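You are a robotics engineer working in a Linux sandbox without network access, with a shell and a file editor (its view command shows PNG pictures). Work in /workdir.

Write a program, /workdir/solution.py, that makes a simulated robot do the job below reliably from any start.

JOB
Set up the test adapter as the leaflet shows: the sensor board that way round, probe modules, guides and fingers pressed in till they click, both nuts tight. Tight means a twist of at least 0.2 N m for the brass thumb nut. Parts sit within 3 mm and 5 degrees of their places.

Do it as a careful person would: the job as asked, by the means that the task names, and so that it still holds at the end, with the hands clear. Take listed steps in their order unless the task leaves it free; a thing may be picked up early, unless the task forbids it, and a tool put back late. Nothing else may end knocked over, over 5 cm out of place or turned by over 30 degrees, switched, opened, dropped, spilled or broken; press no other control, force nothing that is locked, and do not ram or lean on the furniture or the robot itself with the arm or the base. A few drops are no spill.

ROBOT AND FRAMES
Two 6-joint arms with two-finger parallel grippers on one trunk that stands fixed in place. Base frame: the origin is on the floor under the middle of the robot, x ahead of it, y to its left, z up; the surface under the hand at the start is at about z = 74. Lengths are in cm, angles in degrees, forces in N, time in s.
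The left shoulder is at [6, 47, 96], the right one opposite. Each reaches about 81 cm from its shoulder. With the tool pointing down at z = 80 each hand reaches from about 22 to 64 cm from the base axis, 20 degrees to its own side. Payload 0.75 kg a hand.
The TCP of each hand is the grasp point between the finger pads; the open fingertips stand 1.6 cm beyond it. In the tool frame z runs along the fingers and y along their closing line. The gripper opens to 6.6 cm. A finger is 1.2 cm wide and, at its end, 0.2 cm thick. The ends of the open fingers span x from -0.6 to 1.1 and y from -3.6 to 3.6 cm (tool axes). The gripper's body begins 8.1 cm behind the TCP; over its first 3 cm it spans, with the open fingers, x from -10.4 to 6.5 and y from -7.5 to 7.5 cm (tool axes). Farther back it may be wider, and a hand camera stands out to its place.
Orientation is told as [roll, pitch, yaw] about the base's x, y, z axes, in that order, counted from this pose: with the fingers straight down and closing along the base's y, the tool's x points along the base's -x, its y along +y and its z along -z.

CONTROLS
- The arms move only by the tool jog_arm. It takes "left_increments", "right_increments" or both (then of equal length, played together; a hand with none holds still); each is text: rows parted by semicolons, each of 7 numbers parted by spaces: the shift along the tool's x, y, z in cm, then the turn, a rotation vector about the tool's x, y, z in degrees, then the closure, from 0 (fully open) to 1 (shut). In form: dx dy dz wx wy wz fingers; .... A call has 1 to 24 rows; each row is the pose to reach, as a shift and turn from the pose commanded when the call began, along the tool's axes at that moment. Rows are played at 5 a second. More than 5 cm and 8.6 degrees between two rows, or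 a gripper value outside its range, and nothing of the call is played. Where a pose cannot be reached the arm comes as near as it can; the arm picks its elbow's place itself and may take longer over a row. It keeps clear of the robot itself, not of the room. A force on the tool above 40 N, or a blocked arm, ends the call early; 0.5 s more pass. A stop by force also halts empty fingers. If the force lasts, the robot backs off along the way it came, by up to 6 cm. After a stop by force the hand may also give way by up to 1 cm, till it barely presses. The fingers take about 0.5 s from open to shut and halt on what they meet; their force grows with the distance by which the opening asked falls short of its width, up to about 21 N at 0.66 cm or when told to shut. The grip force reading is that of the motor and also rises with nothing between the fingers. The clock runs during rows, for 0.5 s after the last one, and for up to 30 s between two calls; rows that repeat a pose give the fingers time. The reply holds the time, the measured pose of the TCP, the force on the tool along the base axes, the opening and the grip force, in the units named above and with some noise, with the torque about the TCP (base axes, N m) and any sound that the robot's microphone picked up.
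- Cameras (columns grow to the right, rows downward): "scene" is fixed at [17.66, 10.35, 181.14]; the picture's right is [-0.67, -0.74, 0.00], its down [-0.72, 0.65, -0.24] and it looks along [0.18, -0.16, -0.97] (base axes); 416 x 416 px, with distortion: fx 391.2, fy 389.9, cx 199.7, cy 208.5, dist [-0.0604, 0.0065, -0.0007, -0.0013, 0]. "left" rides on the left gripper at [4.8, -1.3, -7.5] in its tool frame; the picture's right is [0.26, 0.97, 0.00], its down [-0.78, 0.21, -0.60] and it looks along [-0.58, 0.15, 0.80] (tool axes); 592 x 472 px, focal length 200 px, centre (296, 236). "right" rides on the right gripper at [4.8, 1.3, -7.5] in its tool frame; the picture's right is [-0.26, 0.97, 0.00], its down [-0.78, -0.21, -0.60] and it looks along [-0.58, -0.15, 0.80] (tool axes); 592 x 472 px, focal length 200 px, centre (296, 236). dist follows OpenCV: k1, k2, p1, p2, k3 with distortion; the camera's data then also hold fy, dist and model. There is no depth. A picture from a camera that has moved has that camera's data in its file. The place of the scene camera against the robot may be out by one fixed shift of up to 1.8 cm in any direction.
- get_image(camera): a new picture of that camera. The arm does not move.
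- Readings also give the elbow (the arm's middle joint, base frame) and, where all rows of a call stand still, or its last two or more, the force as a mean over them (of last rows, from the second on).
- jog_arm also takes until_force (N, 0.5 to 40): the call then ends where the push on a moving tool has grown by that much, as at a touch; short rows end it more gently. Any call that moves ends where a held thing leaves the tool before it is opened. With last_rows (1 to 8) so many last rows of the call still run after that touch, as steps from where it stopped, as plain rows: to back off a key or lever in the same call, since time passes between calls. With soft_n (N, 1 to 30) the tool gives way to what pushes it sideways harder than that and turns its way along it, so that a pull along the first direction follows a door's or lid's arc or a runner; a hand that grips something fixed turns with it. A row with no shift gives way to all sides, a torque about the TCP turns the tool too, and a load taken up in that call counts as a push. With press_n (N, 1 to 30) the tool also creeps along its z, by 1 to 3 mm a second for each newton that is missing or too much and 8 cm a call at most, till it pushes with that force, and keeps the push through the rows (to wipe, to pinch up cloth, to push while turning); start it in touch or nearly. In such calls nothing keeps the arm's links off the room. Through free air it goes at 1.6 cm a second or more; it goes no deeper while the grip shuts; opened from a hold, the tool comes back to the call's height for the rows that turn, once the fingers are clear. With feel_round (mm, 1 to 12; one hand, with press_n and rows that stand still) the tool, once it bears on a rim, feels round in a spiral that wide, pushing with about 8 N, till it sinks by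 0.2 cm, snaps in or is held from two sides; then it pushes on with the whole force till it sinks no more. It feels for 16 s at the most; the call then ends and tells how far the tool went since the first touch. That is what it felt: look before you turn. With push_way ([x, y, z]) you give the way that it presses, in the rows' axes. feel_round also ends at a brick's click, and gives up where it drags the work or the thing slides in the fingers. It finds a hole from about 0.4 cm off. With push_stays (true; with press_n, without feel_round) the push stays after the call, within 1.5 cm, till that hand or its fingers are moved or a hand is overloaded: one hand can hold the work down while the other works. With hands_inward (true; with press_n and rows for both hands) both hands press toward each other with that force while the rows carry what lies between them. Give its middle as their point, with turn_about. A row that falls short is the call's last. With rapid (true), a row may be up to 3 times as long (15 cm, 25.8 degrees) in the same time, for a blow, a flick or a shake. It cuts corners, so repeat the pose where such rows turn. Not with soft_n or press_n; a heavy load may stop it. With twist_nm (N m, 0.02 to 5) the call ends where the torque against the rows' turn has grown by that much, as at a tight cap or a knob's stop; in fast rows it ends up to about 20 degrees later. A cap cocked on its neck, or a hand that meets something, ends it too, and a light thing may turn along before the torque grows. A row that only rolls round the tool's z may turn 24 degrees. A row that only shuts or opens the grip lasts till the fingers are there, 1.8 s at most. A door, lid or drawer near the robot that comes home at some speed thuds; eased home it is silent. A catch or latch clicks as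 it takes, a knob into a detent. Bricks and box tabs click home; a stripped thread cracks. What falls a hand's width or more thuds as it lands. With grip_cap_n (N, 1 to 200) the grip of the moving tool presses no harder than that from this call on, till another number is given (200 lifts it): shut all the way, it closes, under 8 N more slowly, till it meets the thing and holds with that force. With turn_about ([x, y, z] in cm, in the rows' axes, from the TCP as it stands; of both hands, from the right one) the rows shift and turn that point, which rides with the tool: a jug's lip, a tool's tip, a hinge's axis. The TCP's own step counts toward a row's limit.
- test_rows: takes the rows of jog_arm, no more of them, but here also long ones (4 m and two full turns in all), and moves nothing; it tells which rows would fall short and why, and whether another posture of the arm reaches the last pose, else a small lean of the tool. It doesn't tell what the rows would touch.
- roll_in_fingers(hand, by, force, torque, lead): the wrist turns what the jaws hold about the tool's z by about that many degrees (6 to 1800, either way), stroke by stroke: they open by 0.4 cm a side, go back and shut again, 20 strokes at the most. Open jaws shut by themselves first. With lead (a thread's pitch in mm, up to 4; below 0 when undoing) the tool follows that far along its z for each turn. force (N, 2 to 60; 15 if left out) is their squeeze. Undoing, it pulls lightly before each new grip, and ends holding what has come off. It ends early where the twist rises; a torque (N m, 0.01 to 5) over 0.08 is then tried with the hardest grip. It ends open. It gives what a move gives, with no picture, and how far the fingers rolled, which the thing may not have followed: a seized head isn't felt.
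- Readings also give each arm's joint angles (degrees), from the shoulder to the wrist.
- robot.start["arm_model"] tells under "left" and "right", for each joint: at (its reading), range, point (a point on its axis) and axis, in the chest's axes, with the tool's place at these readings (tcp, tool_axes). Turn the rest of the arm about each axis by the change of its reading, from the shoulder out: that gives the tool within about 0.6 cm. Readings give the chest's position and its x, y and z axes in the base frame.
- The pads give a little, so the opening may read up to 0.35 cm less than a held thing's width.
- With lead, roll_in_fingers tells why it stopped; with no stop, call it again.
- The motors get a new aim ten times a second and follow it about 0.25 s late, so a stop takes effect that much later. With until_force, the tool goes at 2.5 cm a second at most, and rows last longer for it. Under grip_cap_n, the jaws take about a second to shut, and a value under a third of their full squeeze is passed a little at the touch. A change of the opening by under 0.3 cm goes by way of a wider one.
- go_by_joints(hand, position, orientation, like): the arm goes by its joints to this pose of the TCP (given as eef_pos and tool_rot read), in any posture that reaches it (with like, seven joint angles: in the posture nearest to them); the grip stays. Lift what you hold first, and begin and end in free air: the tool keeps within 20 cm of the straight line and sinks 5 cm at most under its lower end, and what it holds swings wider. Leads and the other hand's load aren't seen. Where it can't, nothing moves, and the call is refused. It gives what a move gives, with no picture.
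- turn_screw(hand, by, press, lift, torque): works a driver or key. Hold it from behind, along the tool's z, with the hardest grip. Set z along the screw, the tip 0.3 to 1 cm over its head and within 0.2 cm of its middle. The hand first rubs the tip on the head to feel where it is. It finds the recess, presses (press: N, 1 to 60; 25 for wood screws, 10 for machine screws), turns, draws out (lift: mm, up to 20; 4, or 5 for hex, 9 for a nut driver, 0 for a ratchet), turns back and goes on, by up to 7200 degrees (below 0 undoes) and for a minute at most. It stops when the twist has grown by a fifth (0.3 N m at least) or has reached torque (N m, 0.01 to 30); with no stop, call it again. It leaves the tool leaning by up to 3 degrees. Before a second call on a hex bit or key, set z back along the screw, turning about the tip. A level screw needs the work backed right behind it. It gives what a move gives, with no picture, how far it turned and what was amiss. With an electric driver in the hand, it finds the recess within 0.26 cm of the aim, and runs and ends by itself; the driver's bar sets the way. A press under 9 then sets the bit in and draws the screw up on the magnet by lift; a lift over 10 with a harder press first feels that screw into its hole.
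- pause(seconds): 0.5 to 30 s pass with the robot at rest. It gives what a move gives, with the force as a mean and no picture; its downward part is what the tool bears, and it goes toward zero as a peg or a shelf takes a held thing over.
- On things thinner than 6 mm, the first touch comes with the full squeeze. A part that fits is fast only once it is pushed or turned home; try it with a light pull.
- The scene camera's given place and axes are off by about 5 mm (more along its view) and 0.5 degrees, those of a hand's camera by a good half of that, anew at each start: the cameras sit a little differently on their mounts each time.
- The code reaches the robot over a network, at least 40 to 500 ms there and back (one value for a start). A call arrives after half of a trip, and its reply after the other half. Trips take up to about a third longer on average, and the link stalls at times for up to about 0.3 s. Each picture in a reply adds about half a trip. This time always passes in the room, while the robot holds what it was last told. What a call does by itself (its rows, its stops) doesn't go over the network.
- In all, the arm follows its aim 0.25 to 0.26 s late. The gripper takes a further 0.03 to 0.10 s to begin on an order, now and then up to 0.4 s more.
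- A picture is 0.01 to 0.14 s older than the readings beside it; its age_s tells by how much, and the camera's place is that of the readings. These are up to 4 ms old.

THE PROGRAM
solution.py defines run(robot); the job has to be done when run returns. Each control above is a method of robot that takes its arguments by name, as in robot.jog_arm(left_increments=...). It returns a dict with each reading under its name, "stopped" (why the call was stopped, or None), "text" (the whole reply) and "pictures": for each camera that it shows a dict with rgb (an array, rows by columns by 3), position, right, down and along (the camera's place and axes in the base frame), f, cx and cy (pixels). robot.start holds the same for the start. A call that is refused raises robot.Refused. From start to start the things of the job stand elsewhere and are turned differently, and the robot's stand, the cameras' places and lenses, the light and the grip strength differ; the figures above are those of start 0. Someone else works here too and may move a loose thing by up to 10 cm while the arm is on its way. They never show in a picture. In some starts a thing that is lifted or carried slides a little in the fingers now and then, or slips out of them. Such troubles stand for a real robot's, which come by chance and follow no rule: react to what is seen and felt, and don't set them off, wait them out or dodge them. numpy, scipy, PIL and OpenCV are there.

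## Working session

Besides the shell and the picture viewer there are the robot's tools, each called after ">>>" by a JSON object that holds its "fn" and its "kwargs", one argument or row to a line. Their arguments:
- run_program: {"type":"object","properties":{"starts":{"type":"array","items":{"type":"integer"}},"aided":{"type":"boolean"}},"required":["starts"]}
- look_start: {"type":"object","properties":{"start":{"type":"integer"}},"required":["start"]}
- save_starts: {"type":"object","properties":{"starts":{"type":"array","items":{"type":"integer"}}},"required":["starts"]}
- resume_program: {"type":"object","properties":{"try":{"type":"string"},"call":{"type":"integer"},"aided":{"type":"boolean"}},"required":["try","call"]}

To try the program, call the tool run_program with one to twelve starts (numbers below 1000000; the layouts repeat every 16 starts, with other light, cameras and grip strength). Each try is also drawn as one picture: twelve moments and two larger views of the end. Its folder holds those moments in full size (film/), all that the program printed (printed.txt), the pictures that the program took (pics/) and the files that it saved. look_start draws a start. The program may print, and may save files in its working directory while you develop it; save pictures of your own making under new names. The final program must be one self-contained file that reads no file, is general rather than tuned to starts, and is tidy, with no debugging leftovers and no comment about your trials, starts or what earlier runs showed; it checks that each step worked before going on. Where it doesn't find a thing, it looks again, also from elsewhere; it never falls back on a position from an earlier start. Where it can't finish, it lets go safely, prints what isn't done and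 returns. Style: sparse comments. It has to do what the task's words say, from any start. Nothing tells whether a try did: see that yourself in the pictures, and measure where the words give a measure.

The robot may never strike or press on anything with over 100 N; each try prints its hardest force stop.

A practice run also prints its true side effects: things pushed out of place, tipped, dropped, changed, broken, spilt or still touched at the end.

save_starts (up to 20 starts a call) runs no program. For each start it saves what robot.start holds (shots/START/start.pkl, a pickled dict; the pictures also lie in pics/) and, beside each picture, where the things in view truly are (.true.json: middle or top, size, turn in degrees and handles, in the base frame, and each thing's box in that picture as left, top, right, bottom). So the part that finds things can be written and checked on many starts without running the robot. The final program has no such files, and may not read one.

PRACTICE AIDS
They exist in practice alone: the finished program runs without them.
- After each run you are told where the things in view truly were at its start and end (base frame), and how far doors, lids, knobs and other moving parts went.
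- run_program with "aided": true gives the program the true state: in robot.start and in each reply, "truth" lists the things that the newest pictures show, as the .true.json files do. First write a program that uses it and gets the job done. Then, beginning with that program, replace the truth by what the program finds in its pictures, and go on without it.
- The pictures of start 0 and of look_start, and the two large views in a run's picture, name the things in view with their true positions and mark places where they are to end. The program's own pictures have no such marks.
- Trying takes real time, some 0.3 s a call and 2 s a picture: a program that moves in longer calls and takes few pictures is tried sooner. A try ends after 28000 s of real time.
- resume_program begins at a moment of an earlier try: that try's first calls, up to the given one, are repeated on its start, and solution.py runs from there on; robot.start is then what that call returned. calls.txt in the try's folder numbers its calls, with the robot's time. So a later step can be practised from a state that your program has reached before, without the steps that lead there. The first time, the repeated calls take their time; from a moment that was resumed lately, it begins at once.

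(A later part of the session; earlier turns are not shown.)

```bash
cd /workdir; cat src/d_parts.py src/e_plan.py
```

```text
# ----------------------------------------------------------------- the parts
# Each frame has x across the thing, y along it to the left, and z = 0 at the face it rests on.

STUD, STUD_TOP = 9.5, 8.4
SHORT, PLATE, TALL, BRIDGE = 1.8, 0.8, 3.0, 1.0


def base_shape():
    shape = Shape().box((0, 0), (8.97, 22.92), -2.2, 0, foot=0, sides=0.4)
    for k in range(6):
        shape.rect((0, (2.5 - k) * 1.9), (2.01, 1.23), 0, 0.7)
    for i in (-1, 1):
        shape.drum((0, i * STUD), 0.395, 0, 6.5, top=0, foot=0.5).drum((0, i * STUD), 0.36, 6.5, STUD_TOP, foot=0)
        shape.box((0, i * 12.57), (2.38, 2.2), -2.2, -1.7, foot=0, sides=0)
    return shape


def module_shape():
    shape = Shape().box((0, 0), (2.59, 1.49), 0, 1.39, top=0.5).box((0, 0), (1.8, 1.0), -0.67, 0, top=0)
    return shape.solid((0, 0), (1.6, 0.6), 1.39, 2.5)


def guide_shape():
    shape = Shape().solid((0, 0), (3.2, 1.2), 0, 1.06).solid((0, 0), (3.2, 0.46), 0, 1.6)
    shape.box((0, 0), (2.0, 0.6), -0.6, 0, top=0)
    outline = [(-0.6, 0), (-0.6, 1.06), (-0.23, 1.6), (0.23, 1.6), (0.6, 1.06), (0.6, 0)]
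    for k, (y, z) in enumerate(outline):
        shape.line((-1.6, y, z), (1.6, y, z), 1.0 if z < 0.5 else 0.6)
        for x in (-1.6, 1.6):
            shape.line((x, y, z), (x, *outline[k - 1]))
    return shape


def sleeve_shape(height):
    return Shape().drum((0, 0), 0.88, 0, height).ring((0, 0), 0.455, height, 0.6)


def nut_shape():
    return Shape().drum((0, 0), 1.25, 0.4, 1.4).drum((0, 0), 0.75, 0, 0.4, 0, 0, 0).ring((0, 0), 0.42, 1.4, 0.6)


def carrier_shape():
    shape = Shape().box((0, 0), (5.57, 21.6), 0, PLATE, foot=0.6).rect((0, 0), (3.08, 11.58), PLATE)
    shape.boxes.clear()
    for i in (-1, 1):
        shape.solid((0, i * 8.28), (5.6, 5.04), 0, PLATE).solid((i * 2.17, 0), (1.26, 12.0), 0, PLATE)
        shape.rect((0, i * 6.83), (2.05, 0.7), PLATE).ring((0, i * STUD), 0.46, PLATE)
        shape.line((i * 2.81, -6.1, 1.25), (i * 2.81, 6.1, 1.25), 0.4).solid((i * 2.6, 0), (0.4, 12.3), PLATE, 1.2)
    return shape


def board_shape():
    shape = Shape().box((0, 0), (4.6, 12.4), 0, 0.16, foot=0.3, sides=0)
    return shape.box((0, 0), (2.39, 3.0), 0.16, 1.56, foot=0.6).box((0, -5.42), (3.17, 0.79), 0.16, 1.16)


def bridge_shape():
    shape = Shape().box((0, 0), (3.6, 21.6), 0, BRIDGE, foot=0.6)
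    for y, radius in ((-STUD, 0.43), (-4.2, 0.32), (0, 0.32), (4.2, 0.32), (STUD, 0.43)):
        shape.ring((0, y), radius, BRIDGE)
    return shape


def pin_shape(length):
    shape = Shape().drum((0, 0), 0.78, 0, 1.4, foot=0.7).drum((0, 0), 0.28, 0.55 - length, 0, top=0, foot=0)
    return shape.drum((0, 0), 0.1, -length, 0.55 - length, top=0, sides=2.0, foot=1.0, flare=0.18)


def tray_shape():
    return Shape().box((0, 0), (9.97, 17.95), 0, 1.2, foot=0.6)


def block_shape():
    return Shape().box((0, 0), (5.0, 12.0), 0, 4.2, foot=0.6)


def leaflet_shape():
    shape = Shape()
    for k in range(3):
        shape.solid((0.4 + 3.5 * k, 0), (0.6, 42), 7 * k, 7 * k + 7)
    return shape


# ------------------------------------------------------------ grips and room

PAD = np.array([0.5, 0.0, 1.3])
TIP_CORNERS = np.array([(-0.6, 0.0, 1.66), (1.1, 0.0, 1.66)])


def hull(points):
    return np.asarray(points), np.unique(ConvexHull(points).equations.round(5), axis=0)


FINGER = [hull(np.vstack([corners((-0.6, 1.1), (0, 0.22), (1.66,)), corners((-2.8, 2.5), (0.4, 2.95), (-4.3, -5.9))])),
          hull(SLIDE)]
BODY = [hull(corners(*span)) for span in (
    ((-2.3, 2.1), (-7.6, 7.6), (-9.9, -7.3)), ((2.0, 6.6), (0.1, 2.9), (-9.4, -6.8)),
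    ((-4.0, 3.2), (-3.4, 3.4), (-23.0, -9.8)), ((-11.5, -4.0), (-2.5, 2.5), (-13.7, -9.3)))]


def skin(shape):
    """Points on the edges and faces of a shape's solids."""
    if not hasattr(shape, 'skin'):
        points = []
        for low, high in shape.boxes:
            for axis in range(3):
                for step in (0.2, 0.7):
                    spans = [np.linspace(a, b, int((b - a) / step) + 2) if (k == axis) == (step < 0.5) else (a, b)
                             for k, (a, b) in enumerate(zip(low, high))]
                    points.append(corners(*spans))
        for x, y, z0, z1, r in shape.drums:
            turn = np.linspace(0, 2 * np.pi, int(r * 20) + 4)
            points += [np.c_[x + r * np.cos(turn), y + r * np.sin(turn), np.full(len(turn), z)]
                       for z in np.linspace(z0, z1, int((z1 - z0) / 0.35) + 2)]
        shape.skin = np.vstack(points)
    return shape.skin


def distance_to(shape, points):
    nearest = np.full(len(points), np.inf)
    for low, high in shape.boxes:
        nearest = np.minimum(nearest, np.maximum(low - points, points - high).max(1))
    for x, y, z0, z1, r in shape.drums:
        aside = np.hypot(points[:, 0] - x, points[:, 1] - y) - r
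        nearest = np.minimum(nearest, np.max([aside, z0 - points[:, 2], points[:, 2] - z1], 0))
    return nearest


class Room:
    """The solids of some things and the table, to keep the hand clear of."""

    def __init__(self, placed):
        self.placed = placed
        self.points = np.vstack([np.zeros((1, 3))] + [apply(T, skin(shape)) for shape, T in placed])

    def clearance(self, side, T, width):
        """How far the fingers and the hand's body are from the nearest solid."""
        local = apply(inv(T), self.points)
        local = local[(np.abs(local[:, 1]) < 10) & (np.abs(local[:, 0] + 2.5) < 11.5) & (local[:, 2] < 4)]
        near = local[(np.abs(local[:, 0]) < 4) & (local[:, 2] > -9)]
        near[:, 1] = np.abs(near[:, 1]) - width / 2
        back = local[local[:, 2] < -4] * [1, -1 if side == 'left' else 1, 1]
        fingers, body = (min([3.0] + [(points @ faces[:, :3].T + faces[:, 3]).max(1).min() for _, faces in hulls
                                      if len(points)]) for points, hulls in ((near, FINGER), (back, BODY)))
        tips = apply(T, np.vstack([on_finger(FINGER[0][0], width, sign) for sign in (-1, 1)]))
        for shape, pose in self.placed:
            if norm(pose[:2, 3] - T[:2, 3]) < 16:
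                fingers = min(fingers, distance_to(shape, apply(inv(pose), tips)).min())
        mirrored = np.vstack([points for points, _ in BODY]) * [1, -1 if side == 'left' else 1, 1]
        return min(fingers, tips[:, 2].min() - TABLE), min(body, apply(T, mirrored)[:, 2].min() - TABLE)

    def distance(self, shape, T):
        """How far a shape at that pose is from the nearest solid."""
        near = self.points[np.abs(self.points - T[:3, 3]).max(1) < np.abs(skin(shape)).max() * 1.5 + 5]
        return min(5.0, distance_to(shape, apply(inv(T), near)).min()) if len(near) else 5.0


class Grip:
    """A way to hold a thing: the tool's pose in the thing's frame, and the width between the pads.

    A canted grip leans across the fingers too, to reach farther; level is the same grip without that.
    """

    def __init__(self, point, floor, heading, tilt, width, cost, back=0.0, cant=0):
        R = rot(rz(heading)[:, 0] * cant) @ leaning(heading, tilt)
        place = point - (R @ PAD + back * rz(heading)[:, 0])[:2]
        self.pose = frame(np.r_[place, floor - abs(cant) / 55 - (TIP_CORNERS @ R.T)[:, 2].min()], R)
        self.heading, self.tilt, self.width, self.cant = heading, tilt, width, cant
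        self.cost = cost + (tilt / 45) ** 4 + abs(cant) / 8
        self.level = Grip(point, floor, heading, tilt, width, cost, back) if cant else self


def grips(floor, heading, width, cost=0.0, point=(0.0, 0.0), back=0.0, tilts=range(15, 56, 4), cant=0):
    """Grips at all tilts; floor is the height of the fingers' lowest corner."""
    return [Grip(np.array(point), floor, heading, tilt, width, cost, back, cant) for tilt in tilts]


def strain(arm, T):
    """How awkward a pose is for the arm; endless where it is out of reach."""
    if not 20 < norm(wrist_of(arm.side, T)) < 62.5:
        return np.inf
    q = arm.joints(T)
    margin = np.minimum(q - LIMITS[:, 0], LIMITS[:, 1] - q).min()
    if margin < 0:
        return np.inf
    return (max(0, 40 - q[2]) / 10) ** 2 + (max(0, 20 - abs(q[4])) / 10) ** 2 + max(0, 1 - margin / 5) \
        + (q[3] / 130) ** 2 + (q[5] / 170) ** 2


def tightness(fingers, body):
    if fingers < -0.1 or body < 0.3:
        return np.inf
    return 4 * max(0, 0.3 - fingers) + 15 * max(0, -fingers) + 2 * max(0, 1.2 - body) ** 2


def stance(arm, kind, pose, grip, room, spare, rise, bound=np.inf):
    """The cheapest tool pose for this grip on a thing at that pose, with its cost."""
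    poses = [pose @ turn @ grip.pose for turn in kind.turns]
    best = bound, None
    for cost, T in sorted(((strain(arm, T), T) for T in poses), key=lambda option: option[0]):
        if cost >= best[0]:
            break
        cost = max(cost, strain(arm, shifted(T, rise * UP)))
        cost += tightness(*room.clearance(arm.side, T, grip.width + spare)) if cost < best[0] else 0
        best = (cost, T) if cost < best[0] else best
    return best if best[1] is not None else (np.inf, None)


# --------------------------------------------------------- kinds and their seats

class Rest:
    """A way for a thing to lie; pose leads from a level frame on its support to the thing's own."""

    def __init__(self, pose, spots, grips, span, steady=True):
        self.pose, self.spots, self.grips, self.span, self.steady = pose, spots, grips, span, steady


class Kind:
    """A sort of part: its shape, the turns that leave it the same, and the ways it can lie, upright first."""

    def __init__(self, name, shape, spots, grips=(), turns=(0, 180), steady=True):
        self.name, self.shape, self.turns = name, shape, [frame(turn=rz(angle)) for angle in turns]
        self.round, self.foot = len(turns) > 2, -skin(shape)[:, 2].min()
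        span = 0 if self.round else 360 // len(turns)
        self.rests = [Rest(frame(self.foot * UP), [(colour, points + self.foot * UP, weight)
                                                   for colour, points, weight in spots], grips, span, steady)]

    def fallen(self, colour, size, turns):
        """Adds the ways in which a small part of that body size may lie after a fall."""
        for turn in turns:
            middle = turn @ (0, 0, size[2] / 2)
            pose = frame(np.r_[-middle[:2], -(skin(self.shape) @ turn.T)[:, 2].min()], turn)
            extent, height = np.abs(turn @ size), middle[2] + pose[2, 3]
            inverted, own = turn[2, 2] < -0.5, []
            for heading in (0, 90, 180, 270):
                endwise = abs(rz(heading)[:, 1] @ turn[:, 2]) > 0.5
                width = np.ptp(skin(self.shape)[:, 2]) if endwise else np.abs(rz(heading)[:, 1]) @ extent
                if not (endwise and self.round):
                    own += grips(max(0.12, height - 0.8), heading, width, 2.0 * endwise,
                                 tilts=range(-15, 35, 12) if endwise else range(-50, 56, 7))
            for grip in own:
                grip.pose = inv(pose) @ grip.pose
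            self.rests.append(Rest(pose, blob(colour, extent[:2], height), own,
                                   0 if inverted and self.round else 180 if inverted else 360, not inverted))
        return self


class Thing:
    """A part on the table; astray tells that it isn't where pose says."""

    def __init__(self, kind, pose, holder=None):
        self.kind, self.pose, self.holder, self.rest = kind, pose, holder, kind.rests[0]
        self.astray = self.done = False


def blob(colour, size, z):
    """The coloured spots of a small part."""
    around = rim((0, 0), np.add(size, 1.7), z)
    return [(colour, patch((0, 0), np.multiply(size, 0.85), z), 2.0), (colour, around, -1.0), ('mat', around, 0.5)]


def slab(colour, size, z, inner=None):
    """The coloured spots of a large part."""
    inner = patch((0, 0), size, z, (3, 10)) if inner is None else inner
    return [(colour, inner, 2.0), ('mat', rim((0, 0), np.add(size, 2.2), z / 2, 24), 1.0)]


ROUND = range(-180, 180, 12)
ON_SIDE, ON_END, INVERTED = rx(90), ry(90), rx(180)
POCKETS = corners((-2.9, 2.9), (7.2, 2.4, -2.4, -7.2), (1.2,))
STANDS = corners((0,), (4.5, 0, -4.5), (4.2,))

LEAFLET = Kind('leaflet', leaflet_shape(), [
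    ('white', patch((2.5, 0), (3, 40), 0, (3, 16)), 2.0), ('mat', patch((-1.2, 0), (0, 40), 0, (1, 16)), 1.5),
    ('mat', corners((1.0,), (-24, -23, 23, 24), (0,)), 0.7)], turns=(0,))
BASE = Kind('base', base_shape(), [('white', patch((0, 0), (9, 23), 0, (4, 10)), 2.0),
                                   ('mat', rim((0, 0), np.array([11.5, 25.5]), -1, 24), 1.5)])
TRAY = Kind('tray', tray_shape(), slab('black', (10, 18), 1.2, np.vstack([
    patch((0, 0), (0, 18), 1.2, (1, 8)), patch((0, 0), (10, 14.4), 1.2, (4, 3))])))
STAND = Kind('finger stand', block_shape(), slab('black', (5.8, 12.8), 4.0, corners((-1.8, 1.8), range(-5, 6, 2), (3.6,)))
             + [('black', STANDS + 1.3 * UP, -0.4)])
CARRIER = Kind('carrier', carrier_shape(), slab('white', (5.6, 21.6), PLATE, np.vstack([
    corners((-1.9, 0, 1.9), (-10, -8.3, -6.6, 6.6, 8.3, 10), (PLATE,)), corners((-2.2, 2.2), range(-4, 5, 2), (PLATE,))]))
    + [('white', patch((0, 0), (0, 10), 0.4, (1, 5)), -0.7)],
    grips(0.1, 0, 5.04, point=(0, 8.28)) + grips(0.1, 0, 5.04, point=(0, -8.28)))
BOARD = Kind('sensor board', board_shape(), [
    ('green', corners((-1.5, 0, 1.5), (-3.7, -2.5, 2.3, 3.8, 5.3), (0.16,)), 2.0),
    ('green', rim((0, 0), np.array([6.2, 14]), 0), -1.0), ('white', patch((0, 0), (2, 2.6), 1.5, (2, 2)), 0.5),
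    ('blue', patch((0, -5.4), (3, 0), 1, (3, 1)), 1.0)],
    sum((grips(0.4, heading + half, width, cost) for half in (0, 180)
         for heading, width, cost in ((0, 3.0, 0), (90, 2.4, 0), (38.6, 3.84, 0.5), (-38.6, 3.84, 0.5))), []), (0,))
BAR = Kind('bar', bridge_shape(), slab('brown', (3.6, 21.6), BRIDGE),
           sum((grips(0.1, 90, 3.6, 0.3 * s, (0, -s)) for s in (0, 2, 3, 4, 6)), [])
           + sum((grips(0.1, 90, 3.7, tilts=range(-15, 46, 10), cant=cant) for cant in (0, -7, 7, -13, 13, -19, 19)), []))
MODULE_GRIPS = grips(1.6, 0, 0.6, back=-0.1) + grips(1.6, 90, 1.6, 2.5, back=-0.2) \
    + grips(1.6, 64, 1.7, 1.5, back=-0.2) + grips(1.6, -64, 1.7, 1.5, back=-0.2)
RED, BLUE, YELLOW = (Kind(colour + ' probe module', module_shape(), blob(colour, (2.6, 1.5), 0.7), MODULE_GRIPS)
                     .fallen(colour, (2.6, 1.5, 1.4), (ON_SIDE, ON_END, INVERTED)) for colour in ('red', 'blue', 'yellow'))
GUIDE = Kind('guide', guide_shape(), blob('black', (3.2, 1.2), 0.7), grips(0.15, 0, 1.2) + grips(0.2, 90, 3.2)
             + grips(0.15, 69.6, 3.39, 0.5) + grips(0.15, -69.6, 3.39, 0.5)).fallen('black', (3.2, 1.2, 1.2), (ON_SIDE, ON_END))
SHORT_SLEEVE = Kind('short sleeve', sleeve_shape(SHORT), blob('black', (1.7, 1.7), 0.9), grips(0.4, 0, 1.76),
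                    ROUND).fallen('black', (1.76, 1.76, SHORT), (ON_SIDE,))
TALL_SLEEVE = Kind('tall sleeve', sleeve_shape(TALL), [
    ('grey', rim((0, 0), np.full(2, 1.1), TALL, 8), 2.0), ('grey', rim((0, 0), np.full(2, 3.4), TALL), -1.0),
    ('mat', rim((0, 0), np.full(2, 4.4), 1.5), 0.5)], grips(1.3, 0, 1.76), ROUND).fallen('grey', (1.76, 1.76, TALL), (ON_SIDE,))
NUT = Kind('nut', nut_shape(), blob('yellow', (2.3, 2.3), 0.9), grips(0.3, 0, 2.5), ROUND) \
    .fallen('yellow', (2.5, 2.5, 1.4), (ON_SIDE, INVERTED))
WHITE_PIN, ORANGE_PIN = (Kind(name + ' finger', pin_shape(length), blob(colour, (1.5, 1.5), 0.9), grips(0.25, 0, 1.6), ROUND, False)
                         .fallen(colour, (1.6, 1.6, 1.4), (ON_SIDE, INVERTED))
                         for name, colour, length in (('white', 'grey', 3.8), ('orange', 'orange', 2.4)))


class Seat:
    """A part's place on the base plate.

    The part may first touch at entry above it, is led down by reach from there, and is in its hole once it
    has sunk by depth. The fingers need room down to release above the seat.
    """

    def __init__(self, kind, y, z, way, entry, reach, depth, release=0.0, host=None):
        self.kind, self.pose, self.way, self.host = kind, frame((0, y, z)), way, host
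        self.entry, self.reach, self.depth, self.release = entry, reach, depth, release
        self.thing, self.filled = None, False


def leaflet_steps():
    deck, top = SHORT + PLATE, SHORT + PLATE + TALL + BRIDGE
    return [
        [Seat(kind, (2.5 - k) * 1.9, 0, 'click', 0.7, 0.1, 0.22)
         for k, kind in enumerate((RED, BLUE, YELLOW, YELLOW, RED, BLUE))],
        [Seat(SHORT_SLEEVE, y, 0, 'slip_on', STUD_TOP, 0.6, 0.35, 0.1) for y in (-STUD, STUD)],
        [Seat(CARRIER, 0, SHORT, 'span', STUD_TOP - SHORT, 0.5, 0.3, 0.3)],
        [Seat(GUIDE, y, deck, 'click', 0.6, 0.1, 0.22, host=CARRIER) for y in (-6.83, 6.83)],
        [Seat(BOARD, 0, deck, 'slip_on', 1.15, 0.6, 0.35, host=CARRIER)],
        [Seat(TALL_SLEEVE, y, deck, 'slip_on', STUD_TOP - deck, 0.6, 0.35, 0.1) for y in (-STUD, STUD)],
        [Seat(BAR, 0, top - BRIDGE, 'span', STUD_TOP - top + BRIDGE, 0.5, 0.3, 0.3)],
        [Seat(NUT, y, top, 'slip_on', STUD_TOP - top, 0.6, 0.3, 0.8) for y in (-STUD, STUD)],
        [Seat(kind, y, top, 'click', kind.foot, 0.6, 0.4, host=BAR)
         for kind, y in ((WHITE_PIN, 4.2), (ORANGE_PIN, 0), (WHITE_PIN, -4.2))]]
```

```bash
cd /workdir; cat src/f_bench.py src/g_hands.py
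```

```text
# ---------------------------------------------------------- finding the parts

WORK_AREA = ((53.0, -5.0), (28.0, 52.0))
ASIDE = frame((24, -56, 100), leaning(-25, 5))
BASE_VIEWS = (((-6.5, -10, 16), 30, 15), ((-4.5, -4, 14), 0, 35), ((-1.5, -12, 12), 80, 30))
SWEEP = ((48, -11), (48, 6), (50, -30), (66, -36), (50, 26), (34, -22), (34, -2), (34, 20), (64, 22), (45, -48))
TOPS = {TRAY: 1.2, STAND: 4.2, BASE: 0.0, CARRIER: PLATE, BOARD: 0.16, BAR: BRIDGE}
GROUND = dict.fromkeys((CARRIER, BOARD, BAR), TABLE + 1.2)


def colour_match(view, thing, pose):
    """How well the picture shows a thing's own colour at that pose."""
    colour, points, _ = thing.rest.spots[0]
    points = apply(pose @ inv(thing.rest.pose), points)
    points = points[view.sees(view.project(points))]
    return tint(view, colour, points[None])[0] if len(points) else 0.0


class Bench:
    """Keeps track of the things on the table, looks for them, and leads the hands clear of them."""

    def __init__(self, robot):
        self.robot, self.things, self.heard, self.misses = robot, [], [], []
        self.arms = [Arm(robot, side, self.heard) for side in ('left', 'right')]
        self.hold = self.active = self.rig = self.scene = None
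        self.scene_shift = np.zeros(3)

    def every(self, kind):
        return [thing for thing in self.things if thing.kind is kind]

    def placed(self, *skip):
        skip += (self.hold.thing,) if self.hold else ()
        return [(thing.kind.shape, thing.pose) for thing in self.things
                if thing not in skip and not thing.astray and not (thing.holder and thing.holder.astray)]

    def in_view(self, *skip):
        return self.placed(*skip) + ([(self.hold.thing.kind.shape, self.hold.place)] if self.hold else [])

    def go(self, arm, T):
        """Travels to T at the lowest height that keeps the hand and its load clear."""
        if self.active not in (None, arm):
            self.go(self.active, sided(self.active.side, ASIDE))
        self.active = arm
        if arm.lost:
            arm.regain()
        room, hold = Room(self.placed()), self.hold
        parts = [TIP_CORNERS] + ([apply(hold.pose, skin(hold.thing.kind.shape)[::5])] if hold else [])
        hang = max(pose[2, 3] - apply(pose, np.vstack(parts))[:, 2].min() for pose in (arm.pose, T))

        def leeway(q):
            pose = forward(arm.side, q + arm.errors[:6])
            fingers, body = room.clearance(arm.side, pose, arm.width)
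            return min(fingers, body - 0.3, room.distance(hold.thing.kind.shape, pose @ hold.pose) if hold else 1.0)

        wanted = min(1.0, leeway(arm.q) - 0.1, leeway(arm.joints(T)) - 0.1)
        close = norm(gap(arm.pose, T)[:2]) < 3 and norm(gap(arm.pose, T)[3:]) < 20
        best = -np.inf, None
        for floor in (0.0, 81.0, 83.5, 86.0, 89.0, 94.0)[not close:]:
            path = arm.way(T, floor + hang)
            least = min(leeway((a + b) / 2) for a, b in zip(path, path[1:]))
            least = min([least] + [leeway(q) for q in path])
            best = (least, path) if least > best[0] + 0.1 else best
            if least >= wanted:
                break
        dbg('go', arm.side, T[:3, 3], 'floor', floor, 'least %.2f wanted %.2f' % (best[0], wanted), len(path))
        if best[0] < min(wanted, 0.0) - 0.2:
            raise Halt('the %s hand has no free way' % arm.side)
        arm.follow(best[1])

    def overview(self):
        """A scene picture with both arms out of the way."""
        if self.active:
            self.go(self.active, sided(self.active.side, ASIDE))
        self.active = None
        self.scene = View(self.robot.get_image(camera='scene')['pictures']['scene'])
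        self.scene.pose = shifted(self.scene.pose, self.scene_shift)
        return self.scene

    def vantage(self, place, height=21.0):
        """Takes a hand camera over that place on the table; returns the arm, or None if it is out of reach."""
        for arm in sorted(self.arms, key=lambda a: norm(sided(a.side, frame(SHOULDER))[:2, 3] - place) - 8 * (a is self.active)):
            way = unit(np.r_[place - sided(arm.side, frame(SHOULDER))[:2, 3], 0])
            for tilt in (5, 12, 19, 26, 33):
                R = leaning(np.degrees(np.arctan2(way[1], way[0])), tilt)
                eye = np.r_[place, TABLE + height] - way * height * np.tan(np.radians(tilt + 17))
                T = frame(eye - R @ arm.nominal[:3, 3], R)
                if strain(arm, T) < 2.5 and min(Room(self.placed()).clearance(arm.side, T, OPEN)) > 1.5:
                    arm.fingers(OPEN, 1)
                    self.go(arm, T)
                    return arm
        return None

    def outlooks(self, places):
        for place in places:
            arm = self.vantage(np.array(place, float))
            if arm:
                yield arm, arm.look(), (place, (14, 14))

    def supports(self, kind, area):
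        """The levels on which a thing may lie in that area: height, part of the area, and what carries it."""
        levels = [(z, area, None) for z in {TABLE, GROUND.get(kind, TABLE)}]
        for thing in self.things:
            if thing.kind in TOPS and not thing.astray and kind not in (TRAY, STAND):
                outline = apply(thing.pose, skin(thing.kind.shape))[:, :2]
                low = np.maximum(outline.min(0), np.subtract(*area))
                high = np.minimum(outline.max(0), np.add(*area))
                if (high > low).all():
                    levels.append((thing.pose[2, 3] + TOPS[thing.kind], ((low + high) / 2, (high - low) / 2), thing))
        return levels

    def proposals(self, view, kind, area, rests, levels):
        """Poses at which the colours fit a thing of that kind and no known thing is in the way, best first."""
        others, found = self.placed(), []
        room, middle = Room(others), skin(kind.shape).mean(0, keepdims=True)
        taken = np.array([np.zeros(3)] + [apply(T, skin(shape).mean(0)) for shape, T in others])
        for rest in rests:
            yaws = np.arange(0, max(rest.span, 1), 6 if np.ptp(skin(kind.shape)) > 10 else 15)
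            for z, part, support in levels:
                for score, level in hunt(view, rest.spots, part, z, yaws, 5):
                    pose = level @ rest.pose
                    under = apply(inv(support.pose), level[:3, 3][None]) if support else None
                    if support and distance_to(support.kind.shape, under)[0] > 0.3:
                        continue
                    hidden = any(shape.hides(apply(inv(T), view.pose[:3, 3]), apply(inv(T) @ pose, middle), 0)[0]
                                 for shape, T in others)
                    alone = np.linalg.norm(taken - apply(pose, middle), axis=1).min() > 1.25
                    if score > 0.55 and alone and not hidden and room.distance(kind.shape, shifted(pose, 0.3 * UP)) > -0.35:
                        found.append((score, rest, pose))
        return sorted(found, key=lambda option: -option[0])

    def fit(self, arm, view, shape, pose, rest, own, others):
        """Fits a shape that lies near that pose; own is the doubt about it in its level frame."""
        cov = self.rig.doubt(arm, pose) + np.linalg.inv(carried(spread(own), rest.pose))
        return locate(view, shape, pose, np.linalg.inv(cov), others)

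    def spot(self, arm, view, kind, area, rests, levels):
        """The thing of that kind that colours and edges bear out best in a hand camera's view: merit, rest and pose."""
        best = 0.0, None, None
        for score, rest, pose in self.proposals(view, kind, area, rests, levels)[:7]:
            turn = 0.01 if not rest.span else 3 if kind in TOPS else 9
            fit = self.fit(arm, view, kind.shape, pose, rest, (0.35, 0.35, 0.05, 0.5, 0.5, turn), self.placed())
            merit = score + fit.share - 0.15 * sum(r is rest and norm(gap(T, pose)[:2]) < 1.2 for r, T in self.misses)
            dbg('  cand', kind.name, kind.rests.index(rest), pose[:3, 3], 'score %.2f share %.2f n %d' % (score, fit.share, fit.count))
            if fit.share > 0.35 and fit.count > 5 and merit > best[0]:
                best = merit, rest, fit.pose
        dbg(snap('spot', view, [(kind.shape, best[2])] if best[1] else []))
        return best

    def seek(self, arm, view, kind, area, rests, levels):
        """The rest and pose of a thing in that view, or None; a doubtful find gets a closer look."""
        merit, rest, pose = self.spot(arm, view, kind, area, rests, levels)
        if 1.15 < merit and (merit < 1.52 or len(rests) > 1):
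            arm = self.vantage(pose[:2, 3], 24.0 if kind in TOPS else 17.0)
            if arm:
                area = pose[:2, 3], (2.5, 2.5)
                merit, rest, pose = self.spot(arm, arm.look(), kind, area, rests, [(z, area, on) for z, _, on in levels])
        return (rest, pose) if merit > 1.35 else None

    def shift(self, thing, pose):
        """Moves a thing in the record, with what it holds."""
        for other in self.things:
            if other.holder is thing:
                other.pose = pose @ inv(thing.pose) @ other.pose
        thing.pose = pose

    def find(self, thing):
        """Looks for a thing that has gone astray: near its last place first, then all over the table."""
        kind, last = thing.kind, thing.pose[:2, 3]
        around = [last + step for step in ((0, 0), (-9, 0), (0, -10), (0, 10), (7, 0))]
        for arm, view, area in self.outlooks(around + sorted(SWEEP, key=lambda place: norm(place - last))):
            found = self.seek(arm, view, kind, area, kind.rests, self.supports(kind, area))
            if found:
                thing.rest, thing.astray = found[0], False
                self.shift(thing, min((found[1] @ turn for turn in kind.turns[:1 if kind.round else 2]),
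                                      key=lambda T: norm(between(thing.pose, T)[3:])))
                return
        raise Halt('the %s is nowhere to be seen' % kind.name)

    def sight(self, arm, thing):
        """Measures a thing, with its holder, from close by; marks it as astray if it isn't there."""
        view, main = arm.look(), thing.holder or thing
        shape, kids = Shape().add(main.kind.shape), [other for other in self.things if other.holder is main]
        for kid in kids:
            shape.add(kid.kind.shape, apply(inv(main.pose), kid.pose[:3, 3]))
        tip, turn = (0.12 if main.rest is main.kind.rests[0] else 2.0), (2.0 if main.kind in TOPS else 6.0)
        fit = self.fit(arm, view, shape, main.pose, main.rest,
                       (0.6, 0.6, 0.04, tip, tip, turn if main.rest.span else 0.01), self.placed(main, *kids))
        match = colour_match(view, thing, fit.pose @ inv(main.pose) @ thing.pose)
        dbg('sight', thing.kind.name, 'share %.2f n %d tint %.2f' % (fit.share, fit.count, match), between(main.pose, fit.pose), snap('sight', view, [(shape, fit.pose)]))
        if fit.share < (0.42 if kids or main.kind in TOPS else 0.3) or (match < 0.2 and not kids):
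            main.astray = True
            self.misses.append((main.rest, main.pose))
            raise Halt('the %s is not where it was' % main.kind.name)
        self.shift(main, fit.pose)
        if match < 0.2:
            thing.astray, thing.holder = True, None
            raise Halt('the %s is not in its holder' % thing.kind.name)

    def calibrate(self, base):
        self.rig = Rig(self.arms, base)
        for arm in self.arms:
            known, good = self.rig.learn_mount(arm, self.robot.start['pictures'][arm.side]), 0
            for place, heading, tilt in BASE_VIEWS * 2:
                T = sided(arm.side, frame(place, leaning(heading, tilt)))
                self.go(arm, shifted(T, self.rig.base()[:3, 3]))
                picture = self.robot.get_image(camera=arm.side)['pictures'][arm.side]
                known = known or self.rig.learn_mount(arm, picture)
                good += self.rig.learn_base(arm, arm.view_of(picture), BASE.shape) is not None
                dbg('calib', arm.side, known, good, arm.errors, self.rig.state[24:])
                if good == len(BASE_VIEWS):
                    break
            if good < 2:
                raise Halt('the %s camera cannot make out the base plate' % arm.side)
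        self.scene_shift = (self.rig.base()[:3, 3] - base[:3, 3]) * [1, 1, 0]
        self.scene.pose = shifted(self.scene.pose, self.scene_shift)

    def add(self, kind, pose, rest=None):
        thing = Thing(kind, pose if kind.round or len(kind.turns) < 2 or abs(yaw_of(pose)) < 90 else pose @ kind.turns[1])
        thing.rest = rest or thing.rest
        self.things.append(thing)
        dbg('found', kind.name, pose[:3, 3], '%.1f' % yaw_of(thing.pose))
        return thing

    def fill(self, view, holder, places, kinds, height):
        """Shares the kinds out among a holder's places by the colours seen there."""
        spots = apply(holder.pose, places[:, None] + patch((0, 0), (1.0, 1.0), height))
        match = np.array([tint(view, kind.rests[0].spots[0][0], spots) for kind in kinds])
        for k, i in zip(*linear_sum_assignment(-match)):
            self.things.append(Thing(kinds[k], holder.pose @ frame(places[i]), holder))
        dbg('fill', [(kinds[k].name[:3], i, '%.2f' % match[k, i]) for k, i in zip(*linear_sum_assignment(-match))])

    def survey(self):
        """Finds the base plate, calibrates the arms on it, and finds every part."""
        for arm in self.arms:
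            self.go(arm, sided(arm.side, ASIDE))
        for _ in range(3):
            found = self.proposals(self.overview(), BASE, WORK_AREA, BASE.rests, [(TABLE, WORK_AREA, None)])
            if found and found[0][0] > 0.8:
                break
        if not found:
            raise Halt('the base plate is nowhere to be seen')
        base = self.add(BASE, found[0][2])
        self.calibrate(base.pose)
        base.pose = self.rig.base()
        missing, hints = [LEAFLET, TRAY, STAND, CARRIER, BOARD, BAR, NUT, NUT], []
        for kind in list(missing):
            found = self.proposals(self.scene, kind, WORK_AREA, kind.rests[:1], [(GROUND.get(kind, TABLE), WORK_AREA, None)])
            dbg('scene', kind.name, ['%.2f' % f[0] for f in found])
            if found and found[0][0] > 0.8:
                self.stock(self.scene, self.add(kind, found[0][2]))
                missing.remove(kind)
            elif found and kind is not LEAFLET:
                hints.append(found[0][2][:2, 3])
        missing = [kind for kind in missing if kind is not LEAFLET] + 2 * [TALL_SLEEVE] + 2 * [SHORT_SLEEVE]
        dbg(snap('scene', self.scene, self.placed()))
        for arm, view, area in self.outlooks(hints + list(SWEEP)):
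            kinds = list(dict.fromkeys(missing))
            while kinds:
                searches = {kind: (arm, view, kind, area, kind.rests[:1], [(GROUND.get(kind, TABLE), area, None)]) for kind in kinds}
                merits = {kind: self.spot(*search)[0] for kind, search in searches.items()}
                best = max(merits, key=merits.get)
                found = self.seek(*searches[best])
                if found:
                    self.stock(view, self.add(best, found[1]))
                    missing.remove(best)
                kinds = [kind for kind in kinds if merits[kind] > 1.15 and kind in missing and (found or kind is not best)]
            if not missing:
                return
        raise Halt('not found: ' + ', '.join(kind.name for kind in missing))

    def stock(self, view, thing):
        if thing.kind is TRAY:
            self.fill(view, thing, POCKETS, 2 * [RED, BLUE, YELLOW, GUIDE], 0.9)
        if thing.kind is STAND:
            self.fill(view, thing, STANDS, [WHITE_PIN, WHITE_PIN, ORANGE_PIN], 1.2)


# ------------------------------------------------------- picking and carrying

class Hold:
    """A planned or made grip on a thing; pose is the thing's in the tool's frame, and goal where it is to go.

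    With a rest, the goal is a place on the table on the way; without, it is the seat in the base plate's frame.
    """

    def __init__(self, arm, thing, grip, source, goal, rest=None):
        self.arm, self.thing, self.grip, self.source, self.goal, self.rest = arm, thing, grip, source, goal, rest
        self.pose, self.anchor, self.failed = inv(grip.pose), None, False

    @property
    def place(self):
        return self.arm.pose @ self.pose

    def tool(self, T):
        return T @ inv(self.pose)


class Hands(Bench):
    """Chooses grips, picks things up and puts them down."""

    def stances(self, thing, pose, grips, spare, rise):
        """For each arm and grip that suit the thing at that pose: the cost, the tool's pose and no rest."""
        room = Room(self.placed(thing) + [(thing.kind.shape, pose)])
        found = {(arm, grip): stance(arm, thing.kind, pose, grip, room, spare, rise) for arm in self.arms for grip in grips}
        return {key: (cost + key[1].cost, T, None) for key, (cost, T) in found.items() if T is not None}

    def cheapest(self, thing, pose, ends, bound=np.inf):
        """Of the grips that suit the end of a move, the best for the thing at that pose too: its cost and the move."""
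        room, best = Room(self.placed(thing) + [(thing.kind.shape, pose)]), (bound, None)
        for (arm, grip), (cost, there, rest) in sorted(ends.items(), key=lambda item: item[1][0]):
            if cost < best[0]:
                more, here = stance(arm, thing.kind, pose, grip, room, 1.2, 4, best[0] - cost)
                if here is not None:
                    best = cost + more, Hold(arm, thing, grip, here, there @ inv(grip.level.pose), rest)
        return best if best[1] else (np.inf, None)

    def free_places(self, thing, rest):
        """Poses on the bare mat, well clear of the other things."""
        room, poses = Room(self.placed(thing)), []
        outline = apply(rest.pose, skin(thing.kind.shape)[::7]) * [1, 1, 0]
        outline = np.vstack([outline + step for step in corners((-1.5, 1.5), (-1.5, 1.5), (0,))])
        for place in corners(np.arange(29, 52, 4.4), np.arange(-30, 31, 5), (TABLE,)):
            for yaw in range(0, max(rest.span, 1), 30):
                level = frame(place, rz(yaw))
                if apply(level, outline)[:, 0].min() > 23 and tint(self.scene, 'mat', apply(level, outline)[None])[0] > 0.9 \
                        and room.distance(thing.kind.shape, level @ rest.pose) > 3.5:
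                    poses.append(level @ rest.pose)
        return poses

    def relay(self, thing, onward, bounds):
        """Ends of moves on the table, for the arms and grips in bounds, from which the onward moves can be made.

        onward holds the ends of these for each way to lie; an end has to cost less than its bound.
        """
        ends, bounds, base = {}, dict(bounds), self.rig.base()
        for rest in [rest for rest in onward if rest.steady and onward[rest] and bounds]:
            for pose in self.free_places(thing, rest):
                more = 0.02 * (norm(gap(pose, thing.pose)[:2]) + norm(gap(pose, base)[:2]))
                more += self.cheapest(thing, pose, onward[rest], max(bounds.values()) - more)[0]
                room = Room(self.placed(thing) + [(thing.kind.shape, pose)])
                for (arm, grip), bound in bounds.items():
                    if more + grip.cost < bound:
                        cost, T = stance(arm, thing.kind, pose, grip.level, room, 1.2, 4, bound - more - grip.cost)
                        if T is not None:
                            ends[arm, grip] = more + grip.cost + cost, T, rest
                            bounds[arm, grip] = ends[arm, grip][0] - 0.1
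            if ends:
                break
        return ends

    def plan(self, thing, seat):
        """The next move of a thing: to its seat, or else to a place on the table from which it can go on."""
        base, rests = self.rig.base(), thing.kind.rests
        goal = base @ shifted(seat.pose, seat.release * UP)

        def at_seat(rest):
            return self.stances(thing, goal, [grip for grip in rest.grips if not grip.cant], 0.3, seat.entry + 2 - seat.release)

        cost, hold = self.cheapest(thing, thing.pose, at_seat(thing.rest))
        dbg('plan', thing.kind.name, 'direct %.2f' % cost, hold and (hold.arm.side, hold.grip.heading, hold.grip.tilt))
        if hold:
            hold.goal = shifted(inv(base) @ hold.goal, -seat.release * UP)
        if cost < 4.3:
            return hold
        bound, onward = np.clip(cost - 2.5, 4.3, 25), {rest: at_seat(rest) for rest in rests}
        starts = {key: bound - start[0] + key[1].cost
                  for key, start in self.stances(thing, thing.pose, thing.rest.grips, 1.2, 4).items()}
        hold = self.cheapest(thing, thing.pose, self.relay(thing, onward, starts))[1] or hold
        for rest in [rest for rest in [thing.rest] + rests[1:2] if rest.steady and starts]:
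            if hold is None:
                ends = self.relay(thing, onward, {(arm, grip): 16 for arm in self.arms for grip in rest.grips})
                hold = self.cheapest(thing, thing.pose, self.relay(thing, {rest: ends}, starts))[1]
        if hold is None:
            raise Halt('no grip leads the %s to its seat' % thing.kind.name)
        dbg(hold.rest and say('  staged', rests.index(hold.rest), hold.arm.side, hold.grip.heading, hold.grip.tilt, hold.grip.cant, hold.goal[:3, 3], '%.0f' % yaw_of(hold.goal @ inv(hold.rest.pose))))
        return hold

    def opening(self, arm, T, widths, margin):
        """The widest of these openings at which the fingers have room."""
        room, widths = Room(self.placed()), np.minimum(widths, OPEN)
        clear = np.array([room.clearance(arm.side, T, width)[0] for width in widths])
        return widths[clear >= min(margin, clear[0] - 0.03)].max()

    def pick(self, hold, lift):
        arm, thing, grip = hold.arm, hold.thing, hold.grip
        own, T = inv(thing.pose) @ hold.source, hold.source
        width = self.opening(arm, T, grip.width + np.array([1.2, 1.7, 2.2]), 0.4)
        arm.fingers(width, 1)
        for _ in range(2):
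            self.go(arm, shifted(T, 4 * UP))
            self.sight(arm, thing)
            T, before = thing.pose @ own, T
            if norm(gap(before, T)[:2]) < 0.9:
                break
        if strain(arm, T) == np.inf or min(Room(self.placed()).clearance(arm.side, T, width - 0.2)) < -0.25:
            raise Halt('the %s needs another grip' % thing.kind.name)
        arm.slide(arm.hover(T, PAD, 1.8, 0.16))
        miss = gap(T, arm.pose)
        arm.fingers(0, 4)
        dbg('grip', '%.2f of %.2f' % (arm.width, grip.width), miss[:3], gap(T, arm.pose))
        if not -0.5 < arm.width - grip.width < 0.25:
            thing.astray = arm.width < 0.5 or thing.holder is None
            self.misses.append((thing.rest, thing.pose))
            arm.fingers(width)
            raise Halt('the grip on the %s went wrong' % thing.kind.name)
        hold.pose = shifted(inv(grip.pose), (apply(inv(arm.pose) @ T, PAD) - PAD) * [1, 0, 1])
        self.hold, thing.holder = hold, None
        arm.move(shifted(arm.pose, lift * UP), 1.5)
        self.inspect(arm.look())

    def inspect(self, view):
        """Measures how the thing sits between the pads, where it can slide and pivot."""
        hold, pad = self.hold, frame(PAD)
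        if hold.arm.width < hold.grip.width - 0.9:
            raise Halt('the %s has left the fingers' % hold.thing.kind.name)
        own = hold.grip.pose @ pad
        step = between(pad, hold.pose @ own) * [1, 0, 1, 0, 1, 0]
        step[:3] = step[:3] if hold.anchor is None else hold.anchor
        prior, fits = nudge(pad, step) @ inv(own), []
        for slide, pivot in ((0.14, 1.5) if hold.anchor is None else (0.06, 4.0), (0.4, 10.0)):
            cov = np.linalg.inv(carried(spread(slide, 0.03, slide, 0.25, pivot, 0.25), inv(pad) @ prior))
            cov[4:, 4:] += np.diag([(hold.grip.cant / 2) ** 2, 4.0 * (hold.grip.heading % 90 != 0)])
            fits.append(locate(view, hold.thing.kind.shape, hold.arm.pose @ prior, np.linalg.inv(cov), self.placed()))
        slid = fits[1].share > fits[0].share + 0.1 and fits[1].count > fits[0].count
        fit = fits[slid]
        hold.pose = inv(hold.arm.pose) @ fit.pose
        if slid or hold.anchor is None:
            hold.anchor = between(pad, hold.pose @ own)[:3] * [1, 0, 1]
        dbg('  held %.2f %.2f n %d' % (fits[0].share, fits[1].share, fit.count), between(pad, hold.pose @ own), hold.arm.width, snap('held', view, [(hold.thing.kind.shape, fit.pose)]))

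    def let_go(self, pose):
        """Opens the fingers as far as there is room and draws the hand back; the thing is then at that pose."""
        hold, arm = self.hold, self.hold.arm
        arm.fingers(self.opening(arm, arm.pose, hold.grip.width + np.array([0.5, 0.8, 1.1, 1.4]), 0.15))
        hold.thing.pose, hold.thing.rest, self.hold = pose, hold.rest or hold.thing.kind.rests[0], None
        away = shifted(arm.pose, 2 * UP - 2 * arm.pose[:3, 2])
        try:
            arm.move(away, 1.5)
        except Halt:  # the robot may halt as the fingers lose touch with the thing
            arm.move(away, 1.5)

    def put_down(self):
        hold, arm = self.hold, self.hold.arm
        self.go(arm, hold.tool(shifted(hold.goal, 2.5 * UP)))
        self.inspect(arm.look())
        T = hold.goal @ hold.grip.level.pose if hold.grip.cant else hold.tool(hold.goal)
        lowest = apply(T, np.vstack([TIP_CORNERS, apply(hold.pose, skin(hold.thing.kind.shape))]))[:, 2].min()
        T = shifted(T, (TABLE - lowest) * UP)
        arm.slide(arm.hover(T, PAD, 0.8, 0.4) + 0.12)
        dbg('put', gap(arm.pose, T), arm.reply[arm.side + '_ft_force'])
        self.let_go(shifted(hold.goal, (hold.place - hold.goal)[:3, 3] * [1, 1, 0]))

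    def set_aside(self):
        """Puts the held thing on the table, as near as the grip allows."""
        hold = self.hold
        for rest in [rest for rest in hold.thing.kind.rests if rest.steady]:
            for pose in sorted(self.free_places(hold.thing, rest), key=lambda T: norm(gap(T, hold.place)[:2])):
                T = stance(hold.arm, hold.thing.kind, pose, hold.grip.level, Room(self.placed()), 1.2, 4, 6.0)[1]
                if T is not None:
                    hold.goal, hold.rest = T @ inv(hold.grip.level.pose), rest
                    self.put_down()
                    hold.thing.astray = True
                    return
        raise Halt('there is no room for the %s' % hold.thing.kind.name)

    def recover(self):
        """Brings the hand into free air after a mishap and notes whether it still holds anything."""
        arm, hold = self.active, self.hold
        if arm is None:
            return
        arm.take(self.robot.pause(seconds=1.0))
        if hold and arm.width < hold.grip.width - 0.9:
            hold.thing.pose, hold.thing.astray, self.hold = hold.place, True, None
        on_stud = self.hold and norm(hold.place[:2, 3] - self.rig.base()[:2, 3]) < 11
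        rise = self.rig.base()[2, 3] + STUD_TOP + hold.thing.kind.foot + 1.2 - hold.place[2, 3] if on_stud else 0
        arm.move(shifted(arm.pose, np.clip(max(rise, 83 - arm.pose[2, 3]), 1.5, 11) * UP), 1.2)
        if self.hold:
            self.inspect(arm.look())
```

```bash
cd /workdir; grep -n -E "tighten|stroke|tw " runs/037_start3/out.txt | cut -c1-110 | awk 'NR<=140'
```

```text
58:tighten right 15 82.36390492664992 -17.636095073350077
61:stroke 0 h 0.83 share 0.82 #14
68:stroke 3 h 0.78 share 0.78 3
73:stroke 6 h 0.70 share 0.79 6
78:stroke 9 h 0.61 share 0.78 #15
83:stroke 12 h 0.52 share 0.82 3
88:stroke 15 h 0.42 share 0.77 6
93:stroke 18 h 0.32 share 0.74 #16
97:stroke 20 h 0.24 share 0.75 2
98:    tw 75 -0.01 mz 0.05 w 2.42 d6 0.30
99:    tw 68 -0.04 mz 0.03 w 2.32 d6 0.26
100:    tw 61 -0.02 mz 0.03 w 2.31 d6 0.63
101:    tw 54 -0.00 mz 0.03 w 2.31 d6 0.46
102:    tw 47 -0.03 mz 0.04 w 2.31 d6 0.30
103:    tw 40 -0.05 mz 0.01 w 2.31 d6 0.48
104:    tw 32 -0.04 mz 0.02 w 2.31 d6 0.50
105:    tw 25 0.05 mz 0.07 w 2.31 d6 0.79
106:    tw 18 0.01 mz 0.03 w 2.31 d6 0.86
107:    tw 11 -0.04 mz 0.06 w 2.31 d6 0.05
108:    tw 4 0.03 mz 0.07 w 2.31 d6 0.61
109:    tw -3 0.04 mz 0.07 w 2.31 d6 0.66
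110:    tw -10 0.00 mz 0.05 w 2.31 d6 0.35
111:    tw -18 -0.02 mz 0.06 w 2.31 d6 0.42
113:stroke 21 h 0.22 share 0.74 3
114:    tw 75 -0.02 mz 0.04 w 2.42 d6 0.64
115:    tw 68 -0.05 mz 0.01 w 2.44 d6 0.25
116:    tw 61 0.00 mz 0.07 w 2.34 d6 0.64
117:    tw 54 -0.05 mz 0.03 w 2.30 d6 0.44
118:    tw 47 0.02 mz 0.06 w 2.29 d6 0.55
119:    tw 40 -0.03 mz 0.03 w 2.29 d6 0.53
120:    tw 32 0.01 mz 0.06 w 2.29 d6 0.34
121:    tw 25 -0.00 mz -0.01 w 2.29 d6 0.76
122:    tw 18 -0.00 mz 0.07 w 2.29 d6 0.47
123:    tw 11 -0.04 mz 0.05 w 2.29 d6 0.25
124:    tw 4 -0.06 mz 0.05 w 2.29 d6 0.08
125:    tw -3 0.03 mz 0.04 w 2.29 d6 1.02
126:    tw -10 0.04 mz 0.04 w 2.29 d6 0.84
127:    tw -18 -0.02 mz 0.02 w 2.29 d6 0.26
129:stroke 22 h 0.19 share 0.77 4
130:    tw 75 -0.02 mz 0.05 w 2.43 d6 0.83
131:    tw 68 -0.03 mz 0.03 w 2.37 d6 0.36
132:    tw 61 -0.02 mz 0.02 w 2.33 d6 0.80
133:    tw 54 -0.06 mz 0.02 w 2.33 d6 0.76
134:    tw 47 0.00 mz 0.04 w 2.33 d6 0.49
135:    tw 40 -0.04 mz 0.02 w 2.33 d6 0.57
136:    tw 32 -0.01 mz 0.04 w 2.33 d6 0.42
137:    tw 25 0.02 mz 0.02 w 2.32 d6 0.68
138:    tw 18 0.02 mz 0.04 w 2.32 d6 1.19
139:    tw 11 0.06 mz 0.07 w 2.32 d6 0.93
140:    tw 4 0.01 mz 0.09 w 2.32 d6 -0.02
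141:    tw -3 -0.03 mz 0.06 w 2.32 d6 0.33
142:    tw -10 0.06 mz 0.10 w 2.32 d6 0.68
143:    tw -18 0.02 mz 0.10 w 2.32 d6 0.28
145:stroke 23 h 0.17 share 0.73 5
146:    tw 75 -0.04 mz 0.01 w 2.40 d6 0.38
147:    tw 68 -0.06 mz 0.00 w 2.34 d6 0.56
148:    tw 61 0.05 mz 0.10 w 2.31 d6 0.58
149:    tw 54 0.03 mz 0.08 w 2.31 d6 0.79
150:    tw 47 -0.06 mz 0.01 w 2.31 d6 0.63
151:    tw 40 0.02 mz 0.07 w 2.30 d6 1.00
152:    tw 32 0.08 mz 0.15 w 2.30 d6 0.95
153:    tw 25 0.11 mz 0.18 w 2.30 d6 1.17
154:    tw 18 0.16 mz 0.25 w 2.30 d6 1.40
155:    tw 11 0.35 mz 0.41 w 2.31 d6 2.59
156:    tw 4 0.45 mz 0.51 w 2.33 d6 3.21
157:    tw -3 0.48 mz 0.54 w 2.35 d6 3.58
158:    tw -10 0.42 mz 0.47 w 2.42 d6 2.54
159:    tw -18 0.27 mz 0.32 w 2.48 d6 2.04
161:stroke 24 h 0.14 share 0.70 6
162:    tw 75 0.30 mz 0.36 w 2.45 d6 2.36
163:    tw 68 0.14 mz 0.20 w 2.51 d6 1.24
164:    tw 61 0.00 mz 0.07 w 2.45 d6 0.76
165:    tw 54 -0.07 mz -0.03 w 2.35 d6 -0.08
166:    tw 47 0.29 mz 0.31 w 2.32 d6 2.23
167:    tw 40 0.49 mz 0.55 w 2.38 d6 3.54
168:    tw 32 0.52 mz 0.61 w 2.44 d6 3.78
169:    tw 25 0.48 mz 0.59 w 2.47 d6 3.09
170:    tw 18 0.27 mz 0.32 w 2.40 d6 2.32
171:    tw 11 0.28 mz 0.38 w 2.31 d6 1.97
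172:    tw 4 -0.09 mz -0.03 w 2.33 d6 -0.09
173:    tw -3 0.12 mz 0.20 w 2.34 d6 0.98
174:    tw -10 0.43 mz 0.52 w 2.39 d6 2.82
175:    tw -18 0.36 mz 0.49 w 2.48 d6 2.14
177:stroke 25 h 0.13 share 0.70 7
178:    tw 75 0.33 mz 0.40 w 2.47 d6 2.61
179:    tw 68 0.19 mz 0.26 w 2.49 d6 1.91
180:    tw 61 0.09 mz 0.16 w 2.44 d6 1.31
181:    tw 54 -0.07 mz -0.03 w 2.41 d6 0.39
182:    tw 47 0.13 mz 0.19 w 2.30 d6 1.25
183:    tw 40 0.49 mz 0.54 w 2.37 d6 3.51
184:    tw 32 0.36 mz 0.37 w 2.41 d6 2.66
185:    tw 25 0.27 mz 0.32 w 2.47 d6 1.70
186:    tw 18 0.06 mz 0.10 w 2.47 d6 0.77
187:    tw 11 0.03 mz 0.06 w 2.45 d6 0.66
188:    tw 4 -0.02 mz 0.04 w 2.34 d6 0.16
189:    tw -3 0.32 mz 0.41 w 2.29 d6 2.36
190:    tw -10 0.43 mz 0.49 w 2.39 d6 2.61
191:    tw -18 0.38 mz 0.45 w 2.41 d6 2.38
226:tighten left 31 1.5944885697914941 -78.4055114302085
230:stroke 0 h 0.79 share 0.80 #23
236:stroke 3 h 0.71 share 0.83 3
241:stroke 6 h 0.61 share 0.87 6
246:stroke 9 h 0.52 share 0.82 #24
251:stroke 12 h 0.42 share 0.82 3
256:stroke 15 h 0.33 share 0.82 6
261:stroke 18 h 0.23 share 0.83 #25
262:    tw -5 -0.07 mz 0.11 w 2.31 d6 -0.21
263:    tw -12 -0.03 mz 0.09 w 2.31 d6 -0.92
264:    tw -18 -0.03 mz 0.08 w 2.31 d6 -1.21
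265:    tw -25 -0.10 mz 0.03 w 2.31 d6 -0.79
266:    tw -32 -0.05 mz 0.05 w 2.31 d6 -1.10
267:    tw -38 -0.10 mz 0.03 w 2.31 d6 -0.00
268:    tw -45 -0.13 mz 0.01 w 2.30 d6 0.04
269:    tw -52 -0.10 mz 0.03 w 2.30 d6 -0.64
270:    tw -58 -0.09 mz 0.07 w 2.30 d6 0.45
271:    tw -65 -0.11 mz 0.05 w 2.30 d6 -0.57
272:    tw -72 -0.22 mz 0.07 w 2.30 d6 -0.09
273:    tw -78 -0.04 mz 0.08 w 2.30 d6 -0.27
275:stroke 19 h 0.20 share 0.85 1
276:    tw -5 -0.12 mz 0.07 w 2.44 d6 0.20
277:    tw -12 -0.11 mz 0.06 w 2.41 d6 -0.18
278:    tw -18 -0.03 mz 0.06 w 2.41 d6 -1.14
279:    tw -25 -0.07 mz 0.03 w 2.41 d6 -0.65
280:    tw -32 -0.12 mz 0.01 w 2.40 d6 0.30
281:    tw -38 -0.11 mz 0.01 w 2.41 d6 -0.02
282:    tw -45 -0.11 mz 0.01 w 2.34 d6 -0.32
283:    tw -52 -0.07 mz 0.05 w 2.33 d6 -0.19
284:    tw -58 -0.08 mz 0.03 w 2.33 d6 -0.37
285:    tw -65 -0.07 mz 0.05 w 2.33 d6 -0.68
286:    tw -72 -0.05 mz 0.06 w 2.33 d6 -0.51
287:    tw -78 -0.09 mz 0.06 w 2.28 d6 -0.69
289:stroke 20 h 0.18 share 0.86 2
290:    tw -5 -0.05 mz 0.07 w 2.37 d6 -0.72
291:    tw -12 0.02 mz 0.12 w 2.32 d6 -0.62
292:    tw -18 -0.02 mz 0.09 w 2.32 d6 -0.68
293:    tw -25 -0.13 mz 0.05 w 2.32 d6 0.35
294:    tw -32 -0.02 mz 0.07 w 2.32 d6 -0.63
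295:    tw -38 -0.13 mz 0.02 w 2.32 d6 -0.47
296:    tw -45 -0.14 mz 0.03 w 2.32 d6 -0.13
297:    tw -52 -0.20 mz 0.00 w 2.32 d6 0.06
```

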